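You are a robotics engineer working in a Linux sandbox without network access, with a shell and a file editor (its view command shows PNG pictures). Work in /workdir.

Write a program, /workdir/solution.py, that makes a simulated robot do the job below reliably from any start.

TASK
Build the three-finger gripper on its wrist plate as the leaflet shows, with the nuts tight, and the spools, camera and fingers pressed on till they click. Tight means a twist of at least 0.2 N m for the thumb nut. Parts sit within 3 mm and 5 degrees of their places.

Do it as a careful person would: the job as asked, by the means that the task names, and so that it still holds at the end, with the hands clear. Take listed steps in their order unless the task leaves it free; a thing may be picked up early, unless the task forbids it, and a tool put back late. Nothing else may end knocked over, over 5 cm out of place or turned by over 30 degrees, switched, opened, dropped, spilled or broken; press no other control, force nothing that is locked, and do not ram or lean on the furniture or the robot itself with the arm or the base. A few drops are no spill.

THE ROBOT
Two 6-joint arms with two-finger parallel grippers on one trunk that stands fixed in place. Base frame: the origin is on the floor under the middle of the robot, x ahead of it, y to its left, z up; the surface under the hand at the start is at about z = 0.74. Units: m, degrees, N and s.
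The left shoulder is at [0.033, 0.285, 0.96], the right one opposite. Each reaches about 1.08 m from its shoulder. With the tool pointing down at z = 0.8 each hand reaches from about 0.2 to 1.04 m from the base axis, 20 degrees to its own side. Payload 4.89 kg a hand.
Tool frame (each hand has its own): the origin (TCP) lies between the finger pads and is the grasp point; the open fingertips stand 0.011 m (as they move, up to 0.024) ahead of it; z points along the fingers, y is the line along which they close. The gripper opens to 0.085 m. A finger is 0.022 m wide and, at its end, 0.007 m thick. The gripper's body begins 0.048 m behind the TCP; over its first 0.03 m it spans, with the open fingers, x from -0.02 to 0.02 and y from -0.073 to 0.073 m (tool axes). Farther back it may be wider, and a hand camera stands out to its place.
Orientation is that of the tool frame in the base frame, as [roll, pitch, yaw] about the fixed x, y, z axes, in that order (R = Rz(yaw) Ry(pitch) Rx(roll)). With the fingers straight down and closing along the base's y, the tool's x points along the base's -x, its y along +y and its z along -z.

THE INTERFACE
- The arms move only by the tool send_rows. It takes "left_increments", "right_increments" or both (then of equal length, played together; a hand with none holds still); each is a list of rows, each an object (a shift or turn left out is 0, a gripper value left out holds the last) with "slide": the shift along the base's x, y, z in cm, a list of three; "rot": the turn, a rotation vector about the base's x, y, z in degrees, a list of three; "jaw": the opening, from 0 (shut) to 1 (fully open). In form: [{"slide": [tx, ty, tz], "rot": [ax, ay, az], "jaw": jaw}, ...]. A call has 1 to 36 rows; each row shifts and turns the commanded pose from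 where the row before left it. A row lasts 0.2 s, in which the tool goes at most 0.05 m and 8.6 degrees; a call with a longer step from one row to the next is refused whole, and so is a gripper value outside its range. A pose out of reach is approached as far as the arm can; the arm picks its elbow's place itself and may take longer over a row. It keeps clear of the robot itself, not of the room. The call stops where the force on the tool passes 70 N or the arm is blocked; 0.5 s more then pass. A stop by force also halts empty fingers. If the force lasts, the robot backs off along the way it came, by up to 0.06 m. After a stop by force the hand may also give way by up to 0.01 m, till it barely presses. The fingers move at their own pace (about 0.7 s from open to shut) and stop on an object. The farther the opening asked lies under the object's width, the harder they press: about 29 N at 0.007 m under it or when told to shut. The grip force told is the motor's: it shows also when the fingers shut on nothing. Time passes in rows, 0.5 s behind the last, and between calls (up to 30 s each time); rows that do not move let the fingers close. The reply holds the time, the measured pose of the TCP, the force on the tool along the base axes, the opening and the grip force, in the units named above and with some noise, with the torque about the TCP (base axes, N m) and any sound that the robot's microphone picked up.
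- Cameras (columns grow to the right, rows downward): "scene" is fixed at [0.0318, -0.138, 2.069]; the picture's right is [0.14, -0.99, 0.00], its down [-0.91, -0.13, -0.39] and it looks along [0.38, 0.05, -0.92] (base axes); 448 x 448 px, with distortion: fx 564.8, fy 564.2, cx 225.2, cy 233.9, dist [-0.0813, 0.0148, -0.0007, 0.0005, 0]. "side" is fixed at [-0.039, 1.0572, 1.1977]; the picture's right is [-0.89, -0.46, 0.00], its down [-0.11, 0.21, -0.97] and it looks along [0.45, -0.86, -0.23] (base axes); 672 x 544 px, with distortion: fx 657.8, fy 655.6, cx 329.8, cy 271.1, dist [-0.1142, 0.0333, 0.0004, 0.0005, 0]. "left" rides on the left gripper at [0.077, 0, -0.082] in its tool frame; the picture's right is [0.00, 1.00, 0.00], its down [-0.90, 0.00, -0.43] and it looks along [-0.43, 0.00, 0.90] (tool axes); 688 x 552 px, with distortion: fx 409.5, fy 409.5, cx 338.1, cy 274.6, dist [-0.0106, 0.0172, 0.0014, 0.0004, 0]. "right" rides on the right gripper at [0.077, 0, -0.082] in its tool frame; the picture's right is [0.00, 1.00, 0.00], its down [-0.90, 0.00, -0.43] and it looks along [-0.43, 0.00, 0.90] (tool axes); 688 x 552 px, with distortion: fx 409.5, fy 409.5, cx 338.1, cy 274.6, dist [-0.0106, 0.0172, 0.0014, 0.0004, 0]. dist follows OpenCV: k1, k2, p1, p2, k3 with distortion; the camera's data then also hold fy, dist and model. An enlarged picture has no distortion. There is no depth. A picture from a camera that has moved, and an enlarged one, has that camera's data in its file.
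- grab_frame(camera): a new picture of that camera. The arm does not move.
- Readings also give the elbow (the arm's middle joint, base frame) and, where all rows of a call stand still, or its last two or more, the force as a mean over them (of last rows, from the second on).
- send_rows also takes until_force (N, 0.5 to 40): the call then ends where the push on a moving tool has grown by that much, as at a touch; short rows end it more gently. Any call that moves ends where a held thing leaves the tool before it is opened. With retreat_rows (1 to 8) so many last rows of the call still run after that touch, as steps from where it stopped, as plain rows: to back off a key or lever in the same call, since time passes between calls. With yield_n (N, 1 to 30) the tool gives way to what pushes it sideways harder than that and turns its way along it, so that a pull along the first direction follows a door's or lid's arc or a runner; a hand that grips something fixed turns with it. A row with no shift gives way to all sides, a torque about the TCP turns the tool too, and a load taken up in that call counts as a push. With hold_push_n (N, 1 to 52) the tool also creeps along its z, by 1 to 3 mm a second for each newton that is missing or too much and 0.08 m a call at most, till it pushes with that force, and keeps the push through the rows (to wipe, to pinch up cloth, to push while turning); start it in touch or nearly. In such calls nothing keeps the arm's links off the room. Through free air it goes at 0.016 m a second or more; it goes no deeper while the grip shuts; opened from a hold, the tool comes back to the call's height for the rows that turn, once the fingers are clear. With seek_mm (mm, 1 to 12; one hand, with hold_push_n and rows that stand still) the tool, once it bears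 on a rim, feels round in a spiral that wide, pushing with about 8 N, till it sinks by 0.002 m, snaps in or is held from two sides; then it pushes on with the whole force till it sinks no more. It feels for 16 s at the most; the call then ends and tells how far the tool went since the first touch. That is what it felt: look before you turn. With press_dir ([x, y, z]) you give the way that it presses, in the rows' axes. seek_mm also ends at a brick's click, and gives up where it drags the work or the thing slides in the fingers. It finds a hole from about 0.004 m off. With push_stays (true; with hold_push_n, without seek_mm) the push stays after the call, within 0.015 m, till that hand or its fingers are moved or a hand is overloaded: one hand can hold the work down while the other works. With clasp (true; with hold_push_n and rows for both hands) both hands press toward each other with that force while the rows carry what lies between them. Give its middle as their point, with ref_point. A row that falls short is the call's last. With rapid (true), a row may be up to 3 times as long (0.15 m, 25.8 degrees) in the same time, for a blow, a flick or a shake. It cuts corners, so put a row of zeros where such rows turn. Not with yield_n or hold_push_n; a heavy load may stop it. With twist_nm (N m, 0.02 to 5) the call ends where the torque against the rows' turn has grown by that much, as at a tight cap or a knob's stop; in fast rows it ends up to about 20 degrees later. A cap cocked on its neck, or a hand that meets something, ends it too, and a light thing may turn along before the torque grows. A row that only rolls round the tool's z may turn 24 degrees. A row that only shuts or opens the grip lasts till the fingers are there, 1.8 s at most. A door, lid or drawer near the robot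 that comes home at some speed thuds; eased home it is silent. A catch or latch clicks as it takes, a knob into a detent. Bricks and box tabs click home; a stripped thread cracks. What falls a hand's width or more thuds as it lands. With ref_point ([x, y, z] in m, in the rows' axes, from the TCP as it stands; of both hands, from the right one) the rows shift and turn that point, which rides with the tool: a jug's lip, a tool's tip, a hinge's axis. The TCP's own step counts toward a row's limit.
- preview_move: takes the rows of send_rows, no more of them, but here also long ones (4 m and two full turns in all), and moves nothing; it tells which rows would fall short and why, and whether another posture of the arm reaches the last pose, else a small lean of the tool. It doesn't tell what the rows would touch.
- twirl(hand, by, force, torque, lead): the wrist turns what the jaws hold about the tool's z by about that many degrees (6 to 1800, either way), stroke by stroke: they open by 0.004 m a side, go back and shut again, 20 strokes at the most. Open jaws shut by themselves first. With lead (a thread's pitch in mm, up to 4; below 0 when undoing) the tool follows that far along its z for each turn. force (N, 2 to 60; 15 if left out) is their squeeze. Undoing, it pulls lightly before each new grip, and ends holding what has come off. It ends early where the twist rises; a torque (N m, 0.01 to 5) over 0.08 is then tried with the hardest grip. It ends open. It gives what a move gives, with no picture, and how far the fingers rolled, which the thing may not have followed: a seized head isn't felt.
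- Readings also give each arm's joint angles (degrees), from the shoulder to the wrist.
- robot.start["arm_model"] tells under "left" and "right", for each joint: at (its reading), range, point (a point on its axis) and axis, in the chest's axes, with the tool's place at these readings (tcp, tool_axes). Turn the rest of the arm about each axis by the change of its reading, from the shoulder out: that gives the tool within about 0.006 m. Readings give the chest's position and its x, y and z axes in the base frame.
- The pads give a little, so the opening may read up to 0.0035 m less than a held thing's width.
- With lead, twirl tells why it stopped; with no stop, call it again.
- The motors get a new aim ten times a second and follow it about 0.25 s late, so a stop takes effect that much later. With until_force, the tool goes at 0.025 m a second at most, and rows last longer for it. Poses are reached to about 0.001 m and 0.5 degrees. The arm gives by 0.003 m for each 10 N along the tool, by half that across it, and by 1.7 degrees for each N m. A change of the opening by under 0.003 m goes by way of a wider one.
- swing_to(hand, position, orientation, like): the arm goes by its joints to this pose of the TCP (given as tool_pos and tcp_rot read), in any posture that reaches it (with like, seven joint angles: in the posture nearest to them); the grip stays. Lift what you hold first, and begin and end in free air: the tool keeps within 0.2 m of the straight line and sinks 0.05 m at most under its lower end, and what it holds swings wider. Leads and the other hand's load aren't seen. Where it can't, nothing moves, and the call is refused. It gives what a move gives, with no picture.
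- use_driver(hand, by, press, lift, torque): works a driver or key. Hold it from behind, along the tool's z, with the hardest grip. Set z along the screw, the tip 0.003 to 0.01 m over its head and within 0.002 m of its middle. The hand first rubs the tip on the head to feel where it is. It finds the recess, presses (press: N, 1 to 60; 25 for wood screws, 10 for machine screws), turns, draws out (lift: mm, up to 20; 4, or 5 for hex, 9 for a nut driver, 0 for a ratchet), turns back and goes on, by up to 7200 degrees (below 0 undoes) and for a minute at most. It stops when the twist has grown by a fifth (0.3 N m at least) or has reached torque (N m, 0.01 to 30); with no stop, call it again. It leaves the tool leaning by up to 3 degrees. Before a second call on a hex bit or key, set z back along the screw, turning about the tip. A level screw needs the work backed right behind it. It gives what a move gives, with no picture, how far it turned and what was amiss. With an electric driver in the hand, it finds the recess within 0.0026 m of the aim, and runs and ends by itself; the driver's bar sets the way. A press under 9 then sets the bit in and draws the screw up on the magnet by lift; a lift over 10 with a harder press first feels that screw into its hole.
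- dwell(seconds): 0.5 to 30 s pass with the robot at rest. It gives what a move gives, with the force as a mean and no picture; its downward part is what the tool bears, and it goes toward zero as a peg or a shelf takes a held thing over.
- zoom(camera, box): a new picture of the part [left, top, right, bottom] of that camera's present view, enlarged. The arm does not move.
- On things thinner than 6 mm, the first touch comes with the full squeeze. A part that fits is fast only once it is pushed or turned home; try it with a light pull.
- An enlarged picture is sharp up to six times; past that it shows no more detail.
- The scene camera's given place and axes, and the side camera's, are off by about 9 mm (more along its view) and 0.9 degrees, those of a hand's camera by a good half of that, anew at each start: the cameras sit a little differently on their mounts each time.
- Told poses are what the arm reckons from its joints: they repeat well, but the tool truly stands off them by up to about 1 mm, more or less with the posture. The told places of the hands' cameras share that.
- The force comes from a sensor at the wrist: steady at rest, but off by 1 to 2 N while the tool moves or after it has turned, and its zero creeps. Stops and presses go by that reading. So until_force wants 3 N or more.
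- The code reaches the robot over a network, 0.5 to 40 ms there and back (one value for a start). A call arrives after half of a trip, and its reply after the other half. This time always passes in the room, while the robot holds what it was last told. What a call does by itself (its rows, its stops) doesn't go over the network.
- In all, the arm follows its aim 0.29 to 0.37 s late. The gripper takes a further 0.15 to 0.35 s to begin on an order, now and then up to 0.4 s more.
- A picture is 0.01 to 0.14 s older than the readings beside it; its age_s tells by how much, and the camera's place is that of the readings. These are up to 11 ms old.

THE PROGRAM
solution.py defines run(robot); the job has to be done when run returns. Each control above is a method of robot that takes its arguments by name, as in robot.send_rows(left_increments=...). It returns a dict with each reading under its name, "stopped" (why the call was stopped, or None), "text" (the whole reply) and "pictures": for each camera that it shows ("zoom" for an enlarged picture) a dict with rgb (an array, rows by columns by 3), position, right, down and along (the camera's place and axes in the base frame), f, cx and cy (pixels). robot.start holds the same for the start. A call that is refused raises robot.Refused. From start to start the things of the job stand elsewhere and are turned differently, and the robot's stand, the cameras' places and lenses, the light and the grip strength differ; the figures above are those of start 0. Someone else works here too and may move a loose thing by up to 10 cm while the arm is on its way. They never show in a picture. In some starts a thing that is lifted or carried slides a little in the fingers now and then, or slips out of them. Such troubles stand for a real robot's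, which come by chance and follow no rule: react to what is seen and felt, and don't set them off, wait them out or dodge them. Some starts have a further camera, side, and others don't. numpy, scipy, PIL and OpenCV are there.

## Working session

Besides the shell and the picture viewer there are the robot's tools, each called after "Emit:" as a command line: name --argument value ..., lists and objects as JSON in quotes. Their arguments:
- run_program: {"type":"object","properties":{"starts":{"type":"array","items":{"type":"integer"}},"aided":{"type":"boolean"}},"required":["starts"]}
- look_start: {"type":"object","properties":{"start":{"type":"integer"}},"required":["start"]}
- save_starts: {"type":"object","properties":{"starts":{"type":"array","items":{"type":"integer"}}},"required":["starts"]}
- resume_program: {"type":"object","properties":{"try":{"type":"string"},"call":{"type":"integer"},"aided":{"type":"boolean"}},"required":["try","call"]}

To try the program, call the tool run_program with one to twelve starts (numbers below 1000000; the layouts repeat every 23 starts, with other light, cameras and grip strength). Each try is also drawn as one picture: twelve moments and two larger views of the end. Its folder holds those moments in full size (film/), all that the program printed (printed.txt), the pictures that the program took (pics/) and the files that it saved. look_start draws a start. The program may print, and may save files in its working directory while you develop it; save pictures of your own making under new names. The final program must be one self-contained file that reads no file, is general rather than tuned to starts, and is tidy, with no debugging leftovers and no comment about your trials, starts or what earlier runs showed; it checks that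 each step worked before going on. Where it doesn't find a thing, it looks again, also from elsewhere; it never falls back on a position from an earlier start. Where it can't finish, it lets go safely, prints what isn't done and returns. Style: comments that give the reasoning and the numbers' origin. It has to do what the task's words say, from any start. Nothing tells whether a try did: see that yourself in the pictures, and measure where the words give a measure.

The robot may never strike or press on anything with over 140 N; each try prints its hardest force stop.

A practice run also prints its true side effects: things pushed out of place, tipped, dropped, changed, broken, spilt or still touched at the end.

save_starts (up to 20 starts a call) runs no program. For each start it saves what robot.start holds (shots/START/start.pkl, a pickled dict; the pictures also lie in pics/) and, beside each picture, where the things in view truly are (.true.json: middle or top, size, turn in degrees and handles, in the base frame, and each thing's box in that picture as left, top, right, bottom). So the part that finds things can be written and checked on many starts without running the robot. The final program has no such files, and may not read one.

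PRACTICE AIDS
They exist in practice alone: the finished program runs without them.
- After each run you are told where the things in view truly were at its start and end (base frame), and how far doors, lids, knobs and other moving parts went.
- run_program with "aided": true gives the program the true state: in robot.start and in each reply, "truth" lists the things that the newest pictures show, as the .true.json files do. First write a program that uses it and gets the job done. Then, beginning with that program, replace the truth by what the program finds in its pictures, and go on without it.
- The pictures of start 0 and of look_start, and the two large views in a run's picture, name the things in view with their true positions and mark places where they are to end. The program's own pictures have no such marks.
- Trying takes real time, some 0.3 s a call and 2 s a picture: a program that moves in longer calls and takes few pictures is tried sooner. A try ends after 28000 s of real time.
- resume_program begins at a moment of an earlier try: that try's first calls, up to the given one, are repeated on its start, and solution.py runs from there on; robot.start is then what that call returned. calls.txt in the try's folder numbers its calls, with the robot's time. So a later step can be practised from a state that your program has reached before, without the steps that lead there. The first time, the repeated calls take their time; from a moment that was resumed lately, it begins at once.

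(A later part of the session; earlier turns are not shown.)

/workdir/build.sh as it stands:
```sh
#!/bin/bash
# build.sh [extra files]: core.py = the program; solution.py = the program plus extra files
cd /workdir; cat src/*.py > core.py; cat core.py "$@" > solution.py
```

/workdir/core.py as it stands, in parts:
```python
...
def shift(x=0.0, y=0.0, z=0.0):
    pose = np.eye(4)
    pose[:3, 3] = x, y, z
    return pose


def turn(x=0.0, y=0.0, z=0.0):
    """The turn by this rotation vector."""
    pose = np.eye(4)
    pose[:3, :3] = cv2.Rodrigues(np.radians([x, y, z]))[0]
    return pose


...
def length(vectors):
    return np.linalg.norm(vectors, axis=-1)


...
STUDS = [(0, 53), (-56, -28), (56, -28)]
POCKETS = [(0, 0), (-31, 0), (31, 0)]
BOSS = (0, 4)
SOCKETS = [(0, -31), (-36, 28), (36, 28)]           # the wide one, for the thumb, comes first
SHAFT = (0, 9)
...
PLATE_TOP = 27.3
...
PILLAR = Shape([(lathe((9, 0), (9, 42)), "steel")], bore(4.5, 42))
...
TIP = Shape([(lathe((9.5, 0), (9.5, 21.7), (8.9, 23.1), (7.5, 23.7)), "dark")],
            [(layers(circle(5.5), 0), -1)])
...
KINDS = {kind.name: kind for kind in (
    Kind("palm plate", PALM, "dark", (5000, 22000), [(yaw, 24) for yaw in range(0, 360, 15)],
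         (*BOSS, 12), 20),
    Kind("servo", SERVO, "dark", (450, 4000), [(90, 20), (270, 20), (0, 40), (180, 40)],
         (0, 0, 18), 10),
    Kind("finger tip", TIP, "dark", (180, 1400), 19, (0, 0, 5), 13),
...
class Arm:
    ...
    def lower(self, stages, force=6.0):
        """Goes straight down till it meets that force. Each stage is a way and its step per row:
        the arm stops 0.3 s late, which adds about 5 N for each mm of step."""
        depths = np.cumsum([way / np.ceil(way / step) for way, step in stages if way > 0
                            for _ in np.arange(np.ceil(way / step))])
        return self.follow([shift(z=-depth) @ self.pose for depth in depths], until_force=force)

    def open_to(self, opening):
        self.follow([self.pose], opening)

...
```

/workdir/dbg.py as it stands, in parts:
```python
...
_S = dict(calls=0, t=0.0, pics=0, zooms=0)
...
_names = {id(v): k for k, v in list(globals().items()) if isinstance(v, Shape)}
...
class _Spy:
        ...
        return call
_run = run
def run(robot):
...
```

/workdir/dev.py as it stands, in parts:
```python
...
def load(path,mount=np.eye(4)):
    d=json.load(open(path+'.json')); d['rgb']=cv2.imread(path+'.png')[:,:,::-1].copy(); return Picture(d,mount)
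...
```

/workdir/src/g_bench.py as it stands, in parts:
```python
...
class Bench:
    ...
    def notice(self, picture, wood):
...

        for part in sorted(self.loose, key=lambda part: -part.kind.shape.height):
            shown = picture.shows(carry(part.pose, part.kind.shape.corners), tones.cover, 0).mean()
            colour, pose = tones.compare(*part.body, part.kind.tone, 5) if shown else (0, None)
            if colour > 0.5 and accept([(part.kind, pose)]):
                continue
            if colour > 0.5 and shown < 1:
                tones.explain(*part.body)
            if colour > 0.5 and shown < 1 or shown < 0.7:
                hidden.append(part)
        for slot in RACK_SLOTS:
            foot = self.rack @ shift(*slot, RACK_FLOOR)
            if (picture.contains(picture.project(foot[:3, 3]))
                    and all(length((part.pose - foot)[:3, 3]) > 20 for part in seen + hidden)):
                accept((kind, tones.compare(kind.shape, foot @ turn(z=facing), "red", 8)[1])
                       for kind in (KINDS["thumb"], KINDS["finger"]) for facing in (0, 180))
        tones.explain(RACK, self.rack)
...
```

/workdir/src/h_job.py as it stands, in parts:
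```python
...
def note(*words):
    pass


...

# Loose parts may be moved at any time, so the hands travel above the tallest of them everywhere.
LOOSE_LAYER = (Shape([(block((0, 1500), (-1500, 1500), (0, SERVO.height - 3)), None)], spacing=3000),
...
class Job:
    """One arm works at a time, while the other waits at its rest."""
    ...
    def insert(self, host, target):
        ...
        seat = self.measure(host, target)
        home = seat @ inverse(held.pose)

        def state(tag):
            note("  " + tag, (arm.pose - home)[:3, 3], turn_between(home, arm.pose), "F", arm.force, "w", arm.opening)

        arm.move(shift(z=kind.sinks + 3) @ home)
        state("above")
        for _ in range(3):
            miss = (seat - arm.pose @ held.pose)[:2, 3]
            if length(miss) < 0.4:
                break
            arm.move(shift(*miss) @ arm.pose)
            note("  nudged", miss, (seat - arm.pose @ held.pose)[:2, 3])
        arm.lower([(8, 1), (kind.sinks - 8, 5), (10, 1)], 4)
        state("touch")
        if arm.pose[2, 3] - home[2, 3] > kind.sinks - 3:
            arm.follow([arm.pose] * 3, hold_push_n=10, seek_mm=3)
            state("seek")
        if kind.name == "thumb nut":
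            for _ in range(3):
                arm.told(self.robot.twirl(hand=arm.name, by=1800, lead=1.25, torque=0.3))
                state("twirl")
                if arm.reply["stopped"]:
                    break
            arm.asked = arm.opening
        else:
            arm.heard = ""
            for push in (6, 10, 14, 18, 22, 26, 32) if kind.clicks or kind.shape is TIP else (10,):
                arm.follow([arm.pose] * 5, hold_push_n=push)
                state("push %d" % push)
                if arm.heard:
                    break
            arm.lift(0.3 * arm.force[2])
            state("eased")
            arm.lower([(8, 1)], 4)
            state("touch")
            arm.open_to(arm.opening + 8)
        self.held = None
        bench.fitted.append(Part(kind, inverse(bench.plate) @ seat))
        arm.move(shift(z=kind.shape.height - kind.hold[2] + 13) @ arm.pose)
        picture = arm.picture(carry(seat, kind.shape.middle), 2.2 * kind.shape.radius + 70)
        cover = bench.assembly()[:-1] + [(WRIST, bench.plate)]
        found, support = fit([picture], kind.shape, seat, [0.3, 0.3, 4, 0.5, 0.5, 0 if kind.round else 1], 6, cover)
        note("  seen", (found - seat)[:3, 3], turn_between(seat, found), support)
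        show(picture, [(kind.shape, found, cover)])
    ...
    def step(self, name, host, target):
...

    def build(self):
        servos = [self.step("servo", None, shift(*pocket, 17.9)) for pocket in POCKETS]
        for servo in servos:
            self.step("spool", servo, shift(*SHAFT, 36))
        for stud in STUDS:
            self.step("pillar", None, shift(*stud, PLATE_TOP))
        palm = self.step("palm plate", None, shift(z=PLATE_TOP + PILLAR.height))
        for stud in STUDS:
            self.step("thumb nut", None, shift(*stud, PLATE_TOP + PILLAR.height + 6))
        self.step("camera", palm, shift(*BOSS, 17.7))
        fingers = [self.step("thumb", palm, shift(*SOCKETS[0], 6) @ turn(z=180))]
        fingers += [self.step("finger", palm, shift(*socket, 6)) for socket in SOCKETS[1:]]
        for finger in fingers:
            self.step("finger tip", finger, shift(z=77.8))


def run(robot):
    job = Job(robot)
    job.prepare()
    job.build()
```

Emit:
run_program --starts '[0,9]'

```text
start 0: the program ran to its end; ended at 222 s after 125 calls; force stops 0; side effects: none; picture: runs/008_start0/film.png
truly, at the start (base frame, m): servo motor middle [0.441, -0.062, 0.762], turned -147.0 degrees; spacer pillar middle [0.62, 0.176, 0.761], turned -129.0 degrees; servo motor middle [0.606, 0.289, 0.762], turned 31.0 degrees; spacer pillar middle [0.486, 0.049, 0.761], turned 0.0 degrees; servo motor middle [0.626, 0.123, 0.762], turned 121.0 degrees; spacer pillar middle [0.745, 0.101, 0.761], turned 113.0 degrees; palm plate middle [0.672, -0.27, 0.753], turned 168.0 degrees; finger tip middle [0.532, -0.004, 0.752], turned -115.0 degrees; finger tip middle [0.473, 0.091, 0.752], turned -160.0 degrees; finger tip middle [0.793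, 0.015, 0.752], turned 161.0 degrees; tendon spool middle [0.65, 0.22, 0.746], turned 162.0 degrees; tendon spool middle [0.775, 0.218, 0.746], turned 18.0 degrees; tendon spool middle [0.716, -0.065, 0.746], turned -38.0 degrees; thumb nut middle [0.554, -0.235, 0.751], turned -89.0 degrees; thumb nut middle [0.683, -0.159, 0.751], turned 47.0 degrees; thumb nut middle [0.55, -0.135, 0.751], turned -48.0 degrees
truly, at the end (base frame, m): servo motor middle [0.607, -0.019, 0.78], turned -90.0 degrees; spacer pillar middle [0.62, 0.176, 0.761], turned -129.0 degrees; servo motor middle [0.607, -0.05, 0.78], turned -90.0 degrees; spacer pillar middle [0.486, 0.049, 0.761], turned 0.0 degrees; servo motor middle [0.607, -0.081, 0.78], turned -90.0 degrees; spacer pillar middle [0.745, 0.101, 0.761], turned 113.0 degrees; palm plate middle [0.672, -0.27, 0.753], turned 168.0 degrees; finger tip middle [0.532, -0.004, 0.752], turned -115.0 degrees; finger tip middle [0.473, 0.091, 0.752], turned -160.0 degrees; finger tip middle [0.793, 0.015, 0.752], turned 161.0 degrees; tendon spool middle [0.616, -0.019, 0.8], turned 177.0 degrees; tendon spool middle [0.775, 0.218, 0.746], turned 18.0 degrees; tendon spool middle [0.616, -0.049, 0.8], turned -12.0 degrees; thumb nut middle [0.554, -0.235, 0.751], turned -89.0 degrees; thumb nut middle [0.683, -0.159, 0.751], turned 47.0 degrees; thumb nut middle [0.55, -0.135, 0.751], turned -48.0 degrees
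call last):
  File "solution.py", line 1260, in run
    try: _run(_Spy(robot))
         ~~~~^^^^^^^^^^^^^
  File "solution.py", line 1226, in run
    job.build()
    ~~~~~~~~~^^
  File "solution.py", line 1210, in build
    self.step("spool", servo, shift(*SHAFT, 36))
    ~~~~~~~~~^^^^^^^^^^^^^^^^^^^^^^^^^^^^^^^^^^^
  File "solution.py", line 1195, in step
    merit, grip, width, spin, arm, part = max(plans, key=lambda p: p[0] + 3 * (p[4] is self.arm))
                                          ~~~^^^^^^^^^^^^^^^^^^^^^^^^^^^^^^^^^^^^^^^^^^^^^^^^^^^^
ValueError: max() iterable argument is empty

start 9: the program ran to its end; ended at 312 s after 188 calls; force stops 0; side effects: none; picture: runs/008_start9/film.png
truly, at the start (base frame, m): servo motor middle [0.38, -0.228, 0.762], turned 135.0 degrees; spacer pillar middle [0.389, -0.107, 0.761], turned -160.0 degrees; servo motor middle [0.513, 0.073, 0.762], turned 162.0 degrees; spacer pillar middle [0.637, 0.101, 0.761], turned 27.0 degrees; servo motor middle [0.546, 0.145, 0.762], turned -19.0 degrees; spacer pillar middle [0.344, 0.001, 0.761], turned 79.0 degrees; palm plate middle [0.665, -0.144, 0.753], turned 85.0 degrees; finger tip middle [0.402, -0.032, 0.752], turned 114.0 degrees; finger tip middle [0.721, -0.008, 0.752], turned 12.0 degrees; finger tip middle [0.843, 0.129, 0.752], turned -118.0 degrees; tendon spool middle [0.44, 0.193, 0.746], turned -135.0 degrees; tendon spool middle [0.623, 0.15, 0.746], turned -146.0 degrees; tendon spool middle [0.489, 0.24, 0.746], turned 179.0 degrees; thumb nut middle [0.502, -0.223, 0.751], turned -102.0 degrees; thumb nut middle [0.715, -0.337, 0.751], turned -120.0 degrees; thumb nut middle [0.505, -0.47, 0.751], turned -40.0 degrees
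truly, at the end (base frame, m): servo motor middle [0.557, -0.131, 0.78], turned -90.0 degrees; spacer pillar middle [0.529, -0.044, 0.789], turned 124.0 degrees; servo motor middle [0.557, -0.069, 0.78], turned -90.0 degrees; spacer pillar middle [0.611, -0.1, 0.789], turned 12.0 degrees; servo motor middle [0.557, -0.1, 0.78], turned -90.0 degrees; spacer pillar middle [0.38, -0.13, 0.749], turned -108.0 degrees; palm plate middle [0.665, -0.144, 0.753], turned 85.0 degrees; finger tip middle [0.373, -0.003, 0.752], turned -20.0 degrees; finger tip middle [0.721, -0.008, 0.752], turned 12.0 degrees; finger tip middle [0.843, 0.129, 0.752], turned -118.0 degrees; tendon spool middle [0.566, -0.069, 0.8], turned -120.0 degrees; tendon spool middle [0.566, -0.131, 0.8], turned -146.0 degrees; tendon spool middle [0.566, -0.1, 0.8], turned 179.0 degrees; thumb nut middle [0.502, -0.223, 0.751], turned -102.0 degrees; thumb nut middle [0.715, -0.337, 0.751], turned -120.0 degrees; thumb nut middle [0.505, -0.47, 0.751], turned -40.0 degrees
^^^^^^^^^^^^^^^^^
  File "solution.py", line 979, in travel
    arm.follow([row for a, b in zip(stops, stops[1:]) for row in line(a, b, 49)], opening)
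    ~~~~~~~~~~^^^^^^^^^^^^^^^^^^^^^^^^^^^^^^^^^^^^^^^^^^^^^^^^^^^^^^^^^^^^^^^^^^^^^^^^^^^^
  File "solution.py", line 753, in follow
    if self.told(self.robot.send_rows(**{self.name + "_increments": rows}, **options)):
       ~~~~~~~~~^^^^^^^^^^^^^^^^^^^^^^^^^^^^^^^^^^^^^^^^^^^^^^^^^^^^^^^^^^^^^^^^^^^^^^
  File "solution.py", line 740, in told
    raise Dropped("it slipped out of the fingers")
<run_path>.Dropped: it slipped out of the fingers
```

```bash
cd /workdir; cut -c1-170 runs/008_start0/log.txt | grep -v "push 6\|eased" | sed -n '4,85p' | grep -v "^  "; echo; cut -c1-220 runs/008_start9/log.txt | grep -v "^  " | tail -32
```

```text
[32 61] servo right [605.69 289.01 740.  ] merit 5.36 width 20 yaw 120.50 -0.10
[34 76]   at hover: off [ 0.43 -0.03  0.  ] room 5
[37 81]   gripped 20.10 tool off [ 0.01 -0.05 -0.  ] [-0.01  0.15 -0.31] [0.  0.1 0. ]
[39 89]   in hand [ 0.39  0.08  0.28 -0.01 -0.39  0.05] 0.91 host [-0.05 -0.19  0.  ] [-0.    0.    0.03] 0.91
[40 90]   above [-0.14  0.36 13.41] [-0.22  0.06  0.05] F [-0.1 -1.8 -1.2] w 20.10
[41 94]   touch [ 0.26  0.36 -0.19] [-0.22 -0.04  0.05] F [0.2 0.6 0.5] w 20.10
[42 95]   push 10 [ 0.36  0.36 -0.29] [-0.22 -0.24  0.05] F [-1.6 -0.7  9. ] w 20.10
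[44 98]   touch [ 0.56  0.36 -0.09] [-0.22  0.06  0.05] F [0.2 0.3 0.9] w 20.10
[47 100]   seen [-0.01  0.29 -0.07] [-0.03 -0.33 -0.06] 0.85
[47 100] servo right [441.88 -62.89 740.  ] merit 5.54 width 40 yaw 33.02 89.90
[49 102]   at hover: off [-0.23  0.12  0.  ] room 5
[52 108]   gripped 40.10 tool off [ 0.54 -1.01  0.61] [ 0.11 -0.07  0.16] [0.1 0.1 0. ]
[54 112]   in hand [ 0.44 -1.12  0.27  0.17 -0.95 -0.28] 0.95 host [-0.05 -0.13  0.  ] [-0.  0. -0.] 0.96
[55 113]   above [-0.3   0.2  12.51] [ 0.2   0.34 -0.07] F [ 0.4  1.2 -0.1] w 40.10
[56 114]   nudged [ 0.54 -0.35] [-0.36  0.45]
[57 115]   nudged [-0.36  0.45] [-0.36 -0.45]
[58 116]   nudged [-0.36 -0.45] [0.34 0.35]
[59 120]   touch [ 0.1   0.3  -0.39] [ 0.2   0.24 -0.07] F [-0.3  0.   0.7] w 40.10
[60 121]   push 10 [ 0.2   0.2  -0.49] [ 0.3   0.14 -0.07] F [-1.9 -0.8  8.6] w 40.10
[62 123]   touch [-0.1   0.1  -0.49] [ 0.4   0.03 -0.06] F [0.3 0.4 1.2] w 40.10
[65 125]   seen [-0.15 -0.2   0.09] [ 0.23 -0.05 -0.07] 0.89
[65 125] servo right [628.21 121.96 740.  ] merit 5.00 width 40 yaw -58.90 89.90
[67 131]   at hover: off [-0.77 -0.83  0.  ] room 5
[70 136]   gripped 40.10 tool off [0.21 0.82 0.34] [0.23 0.03 0.05] [ 0.1 -0.3 -0.2]
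[72 142]   in hand [ 0.76  0.66 -0.04  0.02 -1.01 -0.15] 0.93 host [-0.06 -0.03  0.  ] [ 0.   -0.    0.02] 0.82
[73 143]   above [ 0.14  0.07 12.49] [ 0.06 -0.18 -0.06] F [ 0.5  2.2 -0.7] w 40.10
[74 147]   touch [ 0.14  0.07 -0.01] [ 0.06 -0.18 -0.06] F [0.2 0.  0. ] w 40.10
[75 149]   push 10 [ 0.24  0.17 -0.11] [ 0.16 -0.19 -0.06] F [-2.6 -1.   9.3] w 40.10
[77 151]   touch [ 0.24  0.27 -0.01] [ 0.06 -0.18 -0.06] F [-0.2  0.   1. ] w 40.10
[80 153]   seen [ 0.47  0.01 -0.3 ] [ 0.37  0.02 -0.1 ] 0.91
[80 153] spool right [717.15 -66.49 740.  ] merit 3.50 width 24 yaw 15.00 44.93
[82 158]   at hover: off [-0.76 -0.05  0.  ] room 5
[85 164]   gripped 23.50 tool off [ 0.35 -0.4  -0.22] [ 0.05  0.36 -0.33] [-0.5 -0.1 -0.1]
[87 166]   in hand [-0.78 -0.39  1.83 -0.01 -0.75  0.  ] 0.87 host [-0.23  0.29  0.  ] [ 0.   -0.   -0.02] 0.94
[88 167]   above [-0.41  0.44 11.26] [-0.17  0.1   0.13] F [ 0.   0.5 -0.1] w 23.50
[89 168]   nudged [ 0.46 -0.36] [-0.31  0.51]
[90 169]   nudged [-0.31  0.51] [-0.21  0.41]
[91 170]   nudged [-0.21  0.41] [ 0.09 -0.79]
[92 174]      > send_rows ['heard: snap']
[92 174]   touch [ 0.59  0.84 -0.94] [-0.1   0.03  0.13] F [0.5 0.7 1.1] w 23.50
[94 177]   push 10 [ 0.49  0.84 -1.04] [-0.03 -0.18  0.14] F [ 0.3 -0.3  8.7] w 23.50
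[95 178]   push 14 [ 0.49  0.94 -1.14] [-0.03 -0.18  0.14] F [-1.  -1.5 14.2] w 23.50
[96 180]   push 18 [ 0.69  0.94 -1.14] [-0.03 -0.18  0.14] F [-1.2 -1.5 16.8] w 23.50
[97 182]   push 22 [ 0.89  1.14 -3.04] [-0.1  -0.25  0.14] F [-2.1 -2.  20.2] w 23.50
[98 184]   push 26 [ 0.99  0.84 -4.34] [ 0.11 -0.04  0.23] F [-1.6 -1.9 19.7] w 23.50
[99 185]   push 32 [ 0.99  0.84 -4.44] [ 0.11 -0.04  0.23] F [ 0.3 -3.5 29.4] w 23.50
[101 187]      > send_rows ['heard: pop']
[101 187]   touch [ 0.19  0.94 -4.24] [-0.03 -0.04  0.13] F [0.9 0.3 1.2] w 23.50
[104 189]   seen [-0.21  0.22 -0.51] [ 0.2  -0.11 -0.  ] 0.89
[104 189] spool right [651.35 219.05 740.  ] merit 3.42 width 24 yaw 45.00 59.89
[106 193]   at hover: off [-1.05  0.47  0.  ] room 5
[109 198]   gripped 24.10 tool off [-0.59  0.72 -0.47] [-0.11 -0.01  0.05] [-0.3  0.   0.3]
[111 201]   in hand [-0.41  0.84  1.5   0.05 -0.98  0.  ] 0.88 host [-0.48 -0.31  0.  ] [ 0.   -0.    0.06] 0.89
[112 202]   above [-0.15  0.25 12.29] [ 0.27 -0.3   0.27] F [0.  0.  0.2] w 24.10
[113 206]      > send_rows ['heard: snap']
[113 206]   touch [ 0.35  0.55 -1.41] [ 0.35 -0.35  0.27] F [-0.1  0.4  0.6] w 24.10
[115 209]   push 10 [ 0.55  0.45 -1.51] [ 0.44 -0.4   0.27] F [ 1.1 -0.1  7.8] w 24.10
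[116 211]   push 14 [ 0.85  0.55 -1.61] [ 0.35 -0.35  0.27] F [-3.3 -1.4 15.5] w 24.10
[117 213]   push 18 [ 0.75  0.75 -1.61] [ 0.43 -0.63  0.27] F [-1.6 -1.5 18. ] w 24.10
[118 214]   push 22 [ 1.15  0.85 -3.61] [ 0.31 -0.44  0.27] F [-3.3  0.  20.9] w 24.10
[119 216]   push 26 [ 1.15  0.85 -3.71] [ 0.36 -0.35  0.37] F [-3.7 -0.5 25. ] w 24.10
[120 218]   push 32 [ 1.25  0.85 -3.71] [ 0.4  -0.27  0.37] F [-6.2 -2.4 32.8] w 24.10
[122 220]   touch [ 0.95  0.95 -3.61] [ 0.14 -0.12  0.37] F [0.4 2.  1.2] w 24.10
[125 222]   seen [ 0.01  0.11 -0.14] [ 0.34 -0.06  0.  ] 0.88
[125 222] Traceback (most recent call last):
ValueError: max() iterable argument is empty


[148 250]   at hover: off [-0.27  0.01  0.  ] room 5
[151 254]   gripped 18.00 tool off [ 0.3   0.38 -0.79] [-0.07 -0.   -0.46] [ 0.  -0.3 -0.3]
[153 258]   in hand [-0.14  0.23  0.83  0.21  0.24  0.  ] 0.90 host [0.03 0.38 0.  ] [-0.    0.   -0.07] 0.91
[154 258]   above [ 0.04 -0.78 65.22] [0.18 0.25 0.26] F [-0.1  0.  -0.8] w 18.00
[155 259]   nudged [0.16 0.64] [-1.04 -0.76]
[156 260]   nudged [-1.04 -0.76] [0.16 0.44]
[157 261]   nudged [0.16 0.44] [0.16 0.34]
[158 267]   touch [ 0.14 -0.38  0.02] [0.18 0.25 0.26] F [ 0.1 -0.1  0.8] w 18.00
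[159 268]   push 10 [ 0.24 -0.28 -0.08] [0.08 0.22 0.26] F [-2.2 -1.1  9.6] w 18.00
[160 269]   eased [ 0.24 -0.28  0.02] [0.08 0.22 0.26] F [-0.5 -0.3  3.2] w 18.00
[161 270]   touch [ 0.14 -0.28  0.02] [0.18 0.25 0.26] F [-0.1  0.1  0.7] w 18.00
[164 273]   seen [ 0.12 -0.32  0.77] [ 0.01  0.05 -0.  ] 0.96
[164 273] pillar right [ 388.75 -108.15  740.  ] merit 5.44 width 18 yaw 30.00 -45.00
[166 276]   at hover: off [-0.44  0.34  0.  ] room 5
[169 280]   gripped 18.00 tool off [ 0.03 -0.2   0.2 ] [ 0.06 -0.12  0.1 ] [0.1 0.2 0. ]
[171 284]   in hand [-0.18 -0.17  1.08 -0.07 -1.38  0.  ] 0.93 host [-0.1  -0.07  0.  ] [ 0.    0.   -0.03] 0.92
[172 285]   above [ 0.32  0.28 65.35] [ 0.04 -0.05 -0.34] F [ 1.3  1.2 -2. ] w 18.00
[173 286]   nudged [-0.36 -0.31] [-0.4  -0.27]
[174 287]   nudged [-0.4  -0.27] [0.8  0.63]
[175 288]   nudged [0.8  0.63] [-0.4  -0.37]
[176 293]   touch [ 0.42 -0.22 -0.25] [ 0.12  0.03 -0.34] F [ 0.4 -0.2  0.7] w 18.00
[177 295]   push 10 [ 0.52 -0.02 -0.25] [-0.03  0.03 -0.34] F [-2.1 -1.4  9.7] w 18.00
[178 296]   eased [ 0.52 -0.12 -0.25] [ 0.04 -0.05 -0.34] F [-0.1 -0.8  3.6] w 18.00
[179 297]   touch [ 0.52 -0.12 -0.25] [ 0.12  0.03 -0.34] F [-0.1  0.   0.6] w 18.00
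[182 299]   seen [0.05 0.12 0.13] [-0.05  0.02  0.  ] 0.99
[182 299] pillar right [343.79   0.64 740.  ] merit 5.91 width 18 yaw 45.00 45.00
[184 304]   at hover: off [-0.98  0.13  0.  ] room 5
[187 308]   gripped 18.00 tool off [-0.   -0.26  0.64] [ 0.08 -0.08  0.05] [0.3 0.  0.3]
[188 312]      > send_rows ['stopped in row 12 (right hand): the held thing left the tool; the commanded pose is now the measured one']
[188 312] Traceback (most recent call last):
<run_path>.Dropped: it slipped out of the fingers
```

```bash
cd /workdir && python3 - <<'EOF'
s=open('src/h_job.py').read()
s=s.replace('''        for _ in range(3):
            miss = (seat - arm.pose @ held.pose)[:2, 3]
            if length(miss) < 0.4:''','''        arm.heard = ""
        for _ in range(2):
            miss = (seat - arm.pose @ held.pose)[:2, 3]
            if length(miss) < 0.75:''')
a=s.index('            arm.heard = ""\n            for push');b=s.index("            arm.open_to(arm.opening + 8)")
s=s[:a]+'''            for push in (8, 14, 20, 28) if kind.clicks or kind.shape is TIP else ():
                if arm.heard:
                    break
                arm.lower([(14, 0.7)], push)
                state("push %d" % push)
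'''+s[b:]
a=s.index("    def build(self):");b=s.index("def run(robot)")
s=s[:a]+'''    def build(self):
        for name, host, target in STEPS[len(self.bench.fitted):]:
            self.step(name, None if host is None else self.bench.fitted[host], target)


'''+s[b:]
s=s.replace('''# Loose parts may be moved''','''# The leaflet's steps: the kind of part, the number of the step whose part carries it (None for
# the wrist plate), and its seat on that.
PALM_LEVEL = PLATE_TOP + PILLAR.height
STEPS = ([("servo", None, shift(*pocket, 17.8)) for pocket in POCKETS]
         + [("spool", servo, shift(*SHAFT, 36)) for servo in (0, 1, 2)]
         + [("pillar", None, shift(*stud, PLATE_TOP)) for stud in STUDS]
         + [("palm plate", None, shift(z=PALM_LEVEL))]
         + [("thumb nut", None, shift(*stud, PALM_LEVEL + 6)) for stud in STUDS]
         + [("camera", 9, shift(*BOSS, 17.7)), ("thumb", 9, shift(*SOCKETS[0], 6) @ turn(z=180))]
         + [("finger", 9, shift(*socket, 6)) for socket in SOCKETS[1:]]
         + [("finger tip", finger, shift(z=77.8)) for finger in (14, 15, 16)])

# Loose parts may be moved''')
open('src/h_job.py','w').write(s)
s=open('src/g_bench.py').read()
s=s.replace("if colour > 0.5 and shown < 1 or shown < 0.7:","if colour > 0.5 or shown < 0.7:")
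open('src/g_bench.py','w').write(s)
s=open('dbg.py').read()
s=s[:s.index("_run = run")]+'''class _P(pickle.Pickler):
    def persistent_id(s, o):
        if isinstance(o, Shape) and id(o) in _names: return ('g', _names[id(o)])
        if isinstance(o, Kind): return ('k', o.name)
        if isinstance(o, _Spy): return ('r', '')
        if isinstance(o, type) and globals().get(o.__name__) is o: return ('g', o.__name__)
class _U(pickle.Unpickler):
    def persistent_load(s, p): return globals()[p[1]] if p[0] == 'g' else KINDS[p[1]] if p[0] == 'k' else _S['robot']
_step = Job.step
def _saving_step(self, *a, **k):
    with open('state_%03d.pkl' % _S['calls'], 'wb') as f: _P(f).dump(self)
    return _step(self, *a, **k)
Job.step = _saving_step
_run = run
def run(robot):
    _S['robot'] = spy = _Spy(robot)
    try:
        if robot.start['time_s'] > 1:
            path = open('/workdir/resume.txt').read().strip(); _S['calls'] = int(path[-7:-4])
            job = _U(open('/workdir/runs/' + path, 'rb')).load()
            for arm in (job.left, job.right): arm.reply = robot.start
            globals().get('experiment', Job.build)(job)
        else: _run(spy)
    except Exception:
        note(traceback.format_exc()); print(traceback.format_exc()[-200:])
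'''
open('dbg.py','w').write(s)
EOF
./build.sh dbg.py
```

```text
(no output)
```

Emit:
run_program --starts '[0,2,5,11]'

```text
start 0: the program ran to its end; ended at 1151 s after 325 calls; force stops 0; side effects: none; picture: runs/009_start0/film.png
truly, at the start (base frame, m): servo motor middle [0.441, -0.062, 0.762], turned -147.0 degrees; spacer pillar middle [0.62, 0.176, 0.761], turned -129.0 degrees; servo motor middle [0.606, 0.289, 0.762], turned 31.0 degrees; spacer pillar middle [0.486, 0.049, 0.761], turned 0.0 degrees; servo motor middle [0.626, 0.123, 0.762], turned 121.0 degrees; spacer pillar middle [0.745, 0.101, 0.761], turned 113.0 degrees; palm plate middle [0.672, -0.27, 0.753], turned 168.0 degrees; finger tip middle [0.532, -0.004, 0.752], turned -115.0 degrees; finger tip middle [0.473, 0.091, 0.752], turned -160.0 degrees; finger tip middle [0.793, 0.015, 0.752], turned 161.0 degrees; tendon spool middle [0.65, 0.22, 0.746], turned 162.0 degrees; tendon spool middle [0.775, 0.218, 0.746], turned 18.0 degrees; tendon spool middle [0.716, -0.065, 0.746], turned -38.0 degrees; thumb nut middle [0.554, -0.235, 0.751], turned -89.0 degrees; thumb nut middle [0.683, -0.159, 0.751], turned 47.0 degrees; thumb nut middle [0.55, -0.135, 0.751], turned -48.0 degrees
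truly, at the end (base frame, m): servo motor middle [0.607, -0.019, 0.78], turned -90.0 degrees; spacer pillar middle [0.579, -0.106, 0.789], turned 141.0 degrees; servo motor middle [0.607, -0.05, 0.78], turned -90.0 degrees; spacer pillar middle [0.579, 0.006, 0.789], turned -15.0 degrees; servo motor middle [0.607, -0.081, 0.78], turned -90.0 degrees; spacer pillar middle [0.659, -0.05, 0.789], turned 98.0 degrees; palm plate middle [0.673, -0.269, 0.753], turned 168.0 degrees; finger tip middle [0.621, -0.022, 0.92], turned -98.0 degrees; finger tip middle [0.623, -0.022, 0.896], turned -175.0 degrees; finger tip middle [0.709, -0.081, 0.75], turned -136.0 degrees; tendon spool middle [0.616, -0.019, 0.8], turned 177.0 degrees; tendon spool middle [0.616, -0.081, 0.8], turned -42.0 degrees; tendon spool middle [0.616, -0.05, 0.8], turned -8.0 degrees; thumb nut middle [0.579, 0.006, 0.827], turned -59.0 degrees; thumb nut middle [0.66, -0.05, 0.827], turned 47.0 degrees; thumb nut middle [0.579, -0.106, 0.827], turned -63.0 degrees

start 2: the program ran to its end; ended at 1048 s after 317 calls; force stops 0; side effects: none; picture: runs/009_start2/film.png
truly, at the start (base frame, m): servo motor middle [0.644, -0.034, 0.762], turned 173.0 degrees; spacer pillar middle [0.388, -0.04, 0.761], turned 105.0 degrees; servo motor middle [0.699, 0.106, 0.762], turned -78.0 degrees; spacer pillar middle [0.456, 0.047, 0.761], turned 37.0 degrees; servo motor middle [0.436, -0.128, 0.762], turned 158.0 degrees; spacer pillar middle [0.549, 0.121, 0.761], turned -25.0 degrees; palm plate middle [0.536, -0.375, 0.753], turned 114.0 degrees; finger tip middle [0.657, 0.174, 0.752], turned 8.0 degrees; finger tip middle [0.593, 0.132, 0.752], turned -177.0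 degrees; finger tip middle [0.418, 0.085, 0.752], turned -3.0 degrees; tendon spool middle [0.596, -0.165, 0.746], turned 108.0 degrees; tendon spool middle [0.359, 0.1, 0.746], turned 115.0 degrees; tendon spool middle [0.353, -0.106, 0.746], turned -124.0 degrees; thumb nut middle [0.336, -0.397, 0.751], turned -88.0 degrees; thumb nut middle [0.44, -0.25, 0.751], turned 85.0 degrees; thumb nut middle [0.592, -0.514, 0.751], turned -91.0 degrees
truly, at the end (base frame, m): servo motor middle [0.507, -0.169, 0.78], turned -90.0 degrees; spacer pillar middle [0.56, -0.2, 0.789], turned 101.0 degrees; servo motor middle [0.507, -0.2, 0.78], turned -90.0 degrees; spacer pillar middle [0.479, -0.143, 0.789], turned -53.0 degrees; servo motor middle [0.507, -0.231, 0.78], turned -90.0 degrees; spacer pillar middle [0.479, -0.256, 0.789], turned -24.0 degrees; palm plate middle [0.519, -0.2, 0.823], turned -90.0 degrees; finger tip middle [0.535, -0.164, 0.906], turned -6.0 degrees; finger tip middle [0.536, -0.235, 0.906], turned 153.0 degrees; finger tip middle [0.476, -0.199, 0.906], turned -34.0 degrees; tendon spool middle [0.516, -0.169, 0.8], turned 152.0 degrees; tendon spool middle [0.516, -0.231, 0.8], turned 130.0 degrees; tendon spool middle [0.516, -0.2, 0.8], turned -109.0 degrees; thumb nut middle [0.479, -0.144, 0.827], turned -90.0 degrees; thumb nut middle [0.479, -0.256, 0.827], turned 52.0 degrees; thumb nut middle [0.56, -0.2, 0.827], turned 2.0 degrees

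start 5: the program ran to its end; ended at 1224 s after 348 calls; force stops 0; side effects: none; picture: runs/009_start5/film.png
truly, at the start (base frame, m): servo motor middle [0.46, -0.168, 0.762], turned 44.0 degrees; spacer pillar middle [0.698, -0.192, 0.761], turned 60.0 degrees; servo motor middle [0.524, 0.073, 0.762], turned -177.0 degrees; spacer pillar middle [0.649, 0.001, 0.761], turned 94.0 degrees; servo motor middle [0.433, -0.074, 0.762], turned 90.0 degrees; spacer pillar middle [0.512, -0.175, 0.761], turned 73.0 degrees; palm plate middle [0.57, -0.465, 0.753], turned 110.0 degrees; finger tip middle [0.486, 0.016, 0.752], turned -60.0 degrees; finger tip middle [0.579, 0.089, 0.752], turned 83.0 degrees; finger tip middle [0.578, -0.089, 0.752], turned -8.0 degrees; tendon spool middle [0.703, -0.123, 0.746], turned -143.0 degrees; tendon spool middle [0.614, -0.184, 0.746], turned 76.0 degrees; tendon spool middle [0.623, 0.081, 0.746], turned -142.0 degrees; thumb nut middle [0.442, -0.56, 0.751], turned -104.0 degrees; thumb nut middle [0.706, -0.413, 0.751], turned 29.0 degrees; thumb nut middle [0.714, -0.654, 0.751], turned -146.0 degrees
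truly, at the end (base frame, m): servo motor middle [0.557, -0.25, 0.78], turned -90.0 degrees; spacer pillar middle [0.529, -0.194, 0.789], turned -1.0 degrees; servo motor middle [0.557, -0.219, 0.78], turned -90.0 degrees; spacer pillar middle [0.61, -0.25, 0.789], turned 64.0 degrees; servo motor middle [0.557, -0.281, 0.78], turned -90.0 degrees; spacer pillar middle [0.512, -0.175, 0.761], turned 73.0 degrees; palm plate middle [0.568, -0.25, 0.823], turned -90.0 degrees; finger tip middle [0.646, -0.297, 0.75], turned 102.0 degrees; finger tip middle [0.564, -0.218, 0.833], turned 92.0 degrees; finger tip middle [0.63, -0.324, 0.752], turned 124.0 degrees; tendon spool middle [0.566, -0.25, 0.8], turned -113.0 degrees; tendon spool middle [0.566, -0.281, 0.8], turned 126.0 degrees; tendon spool middle [0.566, -0.219, 0.8], turned -112.0 degrees; thumb nut middle [0.529, -0.306, 0.826], turned 149.0 degrees; thumb nut middle [0.529, -0.194, 0.827], turned 48.0 degrees; thumb nut middle [0.61, -0.25, 0.827], turned -49.0 degrees

start 11: the program ran to its end; ended at 764 s after 318 calls; force stops 0; side effects: none; picture: runs/009_start11/film.png
truly, at the start (base frame, m): servo motor middle [0.475, 0.044, 0.762], turned 74.0 degrees; spacer pillar middle [0.529, 0.062, 0.761], turned -4.0 degrees; servo motor middle [0.255, -0.181, 0.762], turned -115.0 degrees; spacer pillar middle [0.367, 0.048, 0.761], turned 58.0 degrees; servo motor middle [0.58, 0.127, 0.762], turned 40.0 degrees; spacer pillar middle [0.605, -0.007, 0.761], turned 116.0 degrees; palm plate middle [0.53, -0.455, 0.753], turned 6.0 degrees; finger tip middle [0.489, 0.121, 0.752], turned 68.0 degrees; finger tip middle [0.317, -0.189, 0.752], turned 12.0 degrees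; finger tip middle [0.346, 0.175, 0.752], turned 69.0 degrees; tendon spool middle [0.663, 0.17, 0.746], turned 136.0 degrees; tendon spool middle [0.367, -0.126, 0.746], turned 42.0 degrees; tendon spool middle [0.378, -0.059, 0.746], turned 100.0 degrees; thumb nut middle [0.408, -0.482, 0.751], turned -75.0 degrees; thumb nut middle [0.276, -0.329, 0.751], turned -52.0 degrees; thumb nut middle [0.558, -0.137, 0.751], turned 117.0 degrees
truly, at the end (base frame, m): servo motor middle [0.457, -0.181, 0.78], turned -91.0 degrees; spacer pillar middle [0.429, -0.206, 0.789], turned 12.0 degrees; servo motor middle [0.457, -0.15, 0.78], turned -90.0 degrees; spacer pillar middle [0.51, -0.149, 0.789], turned 29.0 degrees; servo motor middle [0.457, -0.119, 0.78], turned -90.0 degrees; spacer pillar middle [0.429, -0.094, 0.789], turned 41.0 degrees; palm plate middle [0.469, -0.149, 0.823], turned -90.0 degrees; finger tip middle [0.486, -0.185, 0.906], turned 38.0 degrees; finger tip middle [0.39, -0.173, 0.752], turned -133.0 degrees; finger tip middle [0.442, -0.203, 0.826], turned 15.0 degrees; tendon spool middle [0.466, -0.119, 0.8], turned 166.0 degrees; tendon spool middle [0.466, -0.15, 0.8], turned 56.0 degrees; tendon spool middle [0.466, -0.181, 0.8], turned 144.0 degrees; thumb nut middle [0.51, -0.15, 0.827], turned 15.0 degrees; thumb nut middle [0.276, -0.329, 0.751], turned -52.0 degrees; thumb nut middle [0.558, -0.137, 0.751], turned 117.0 degrees
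```

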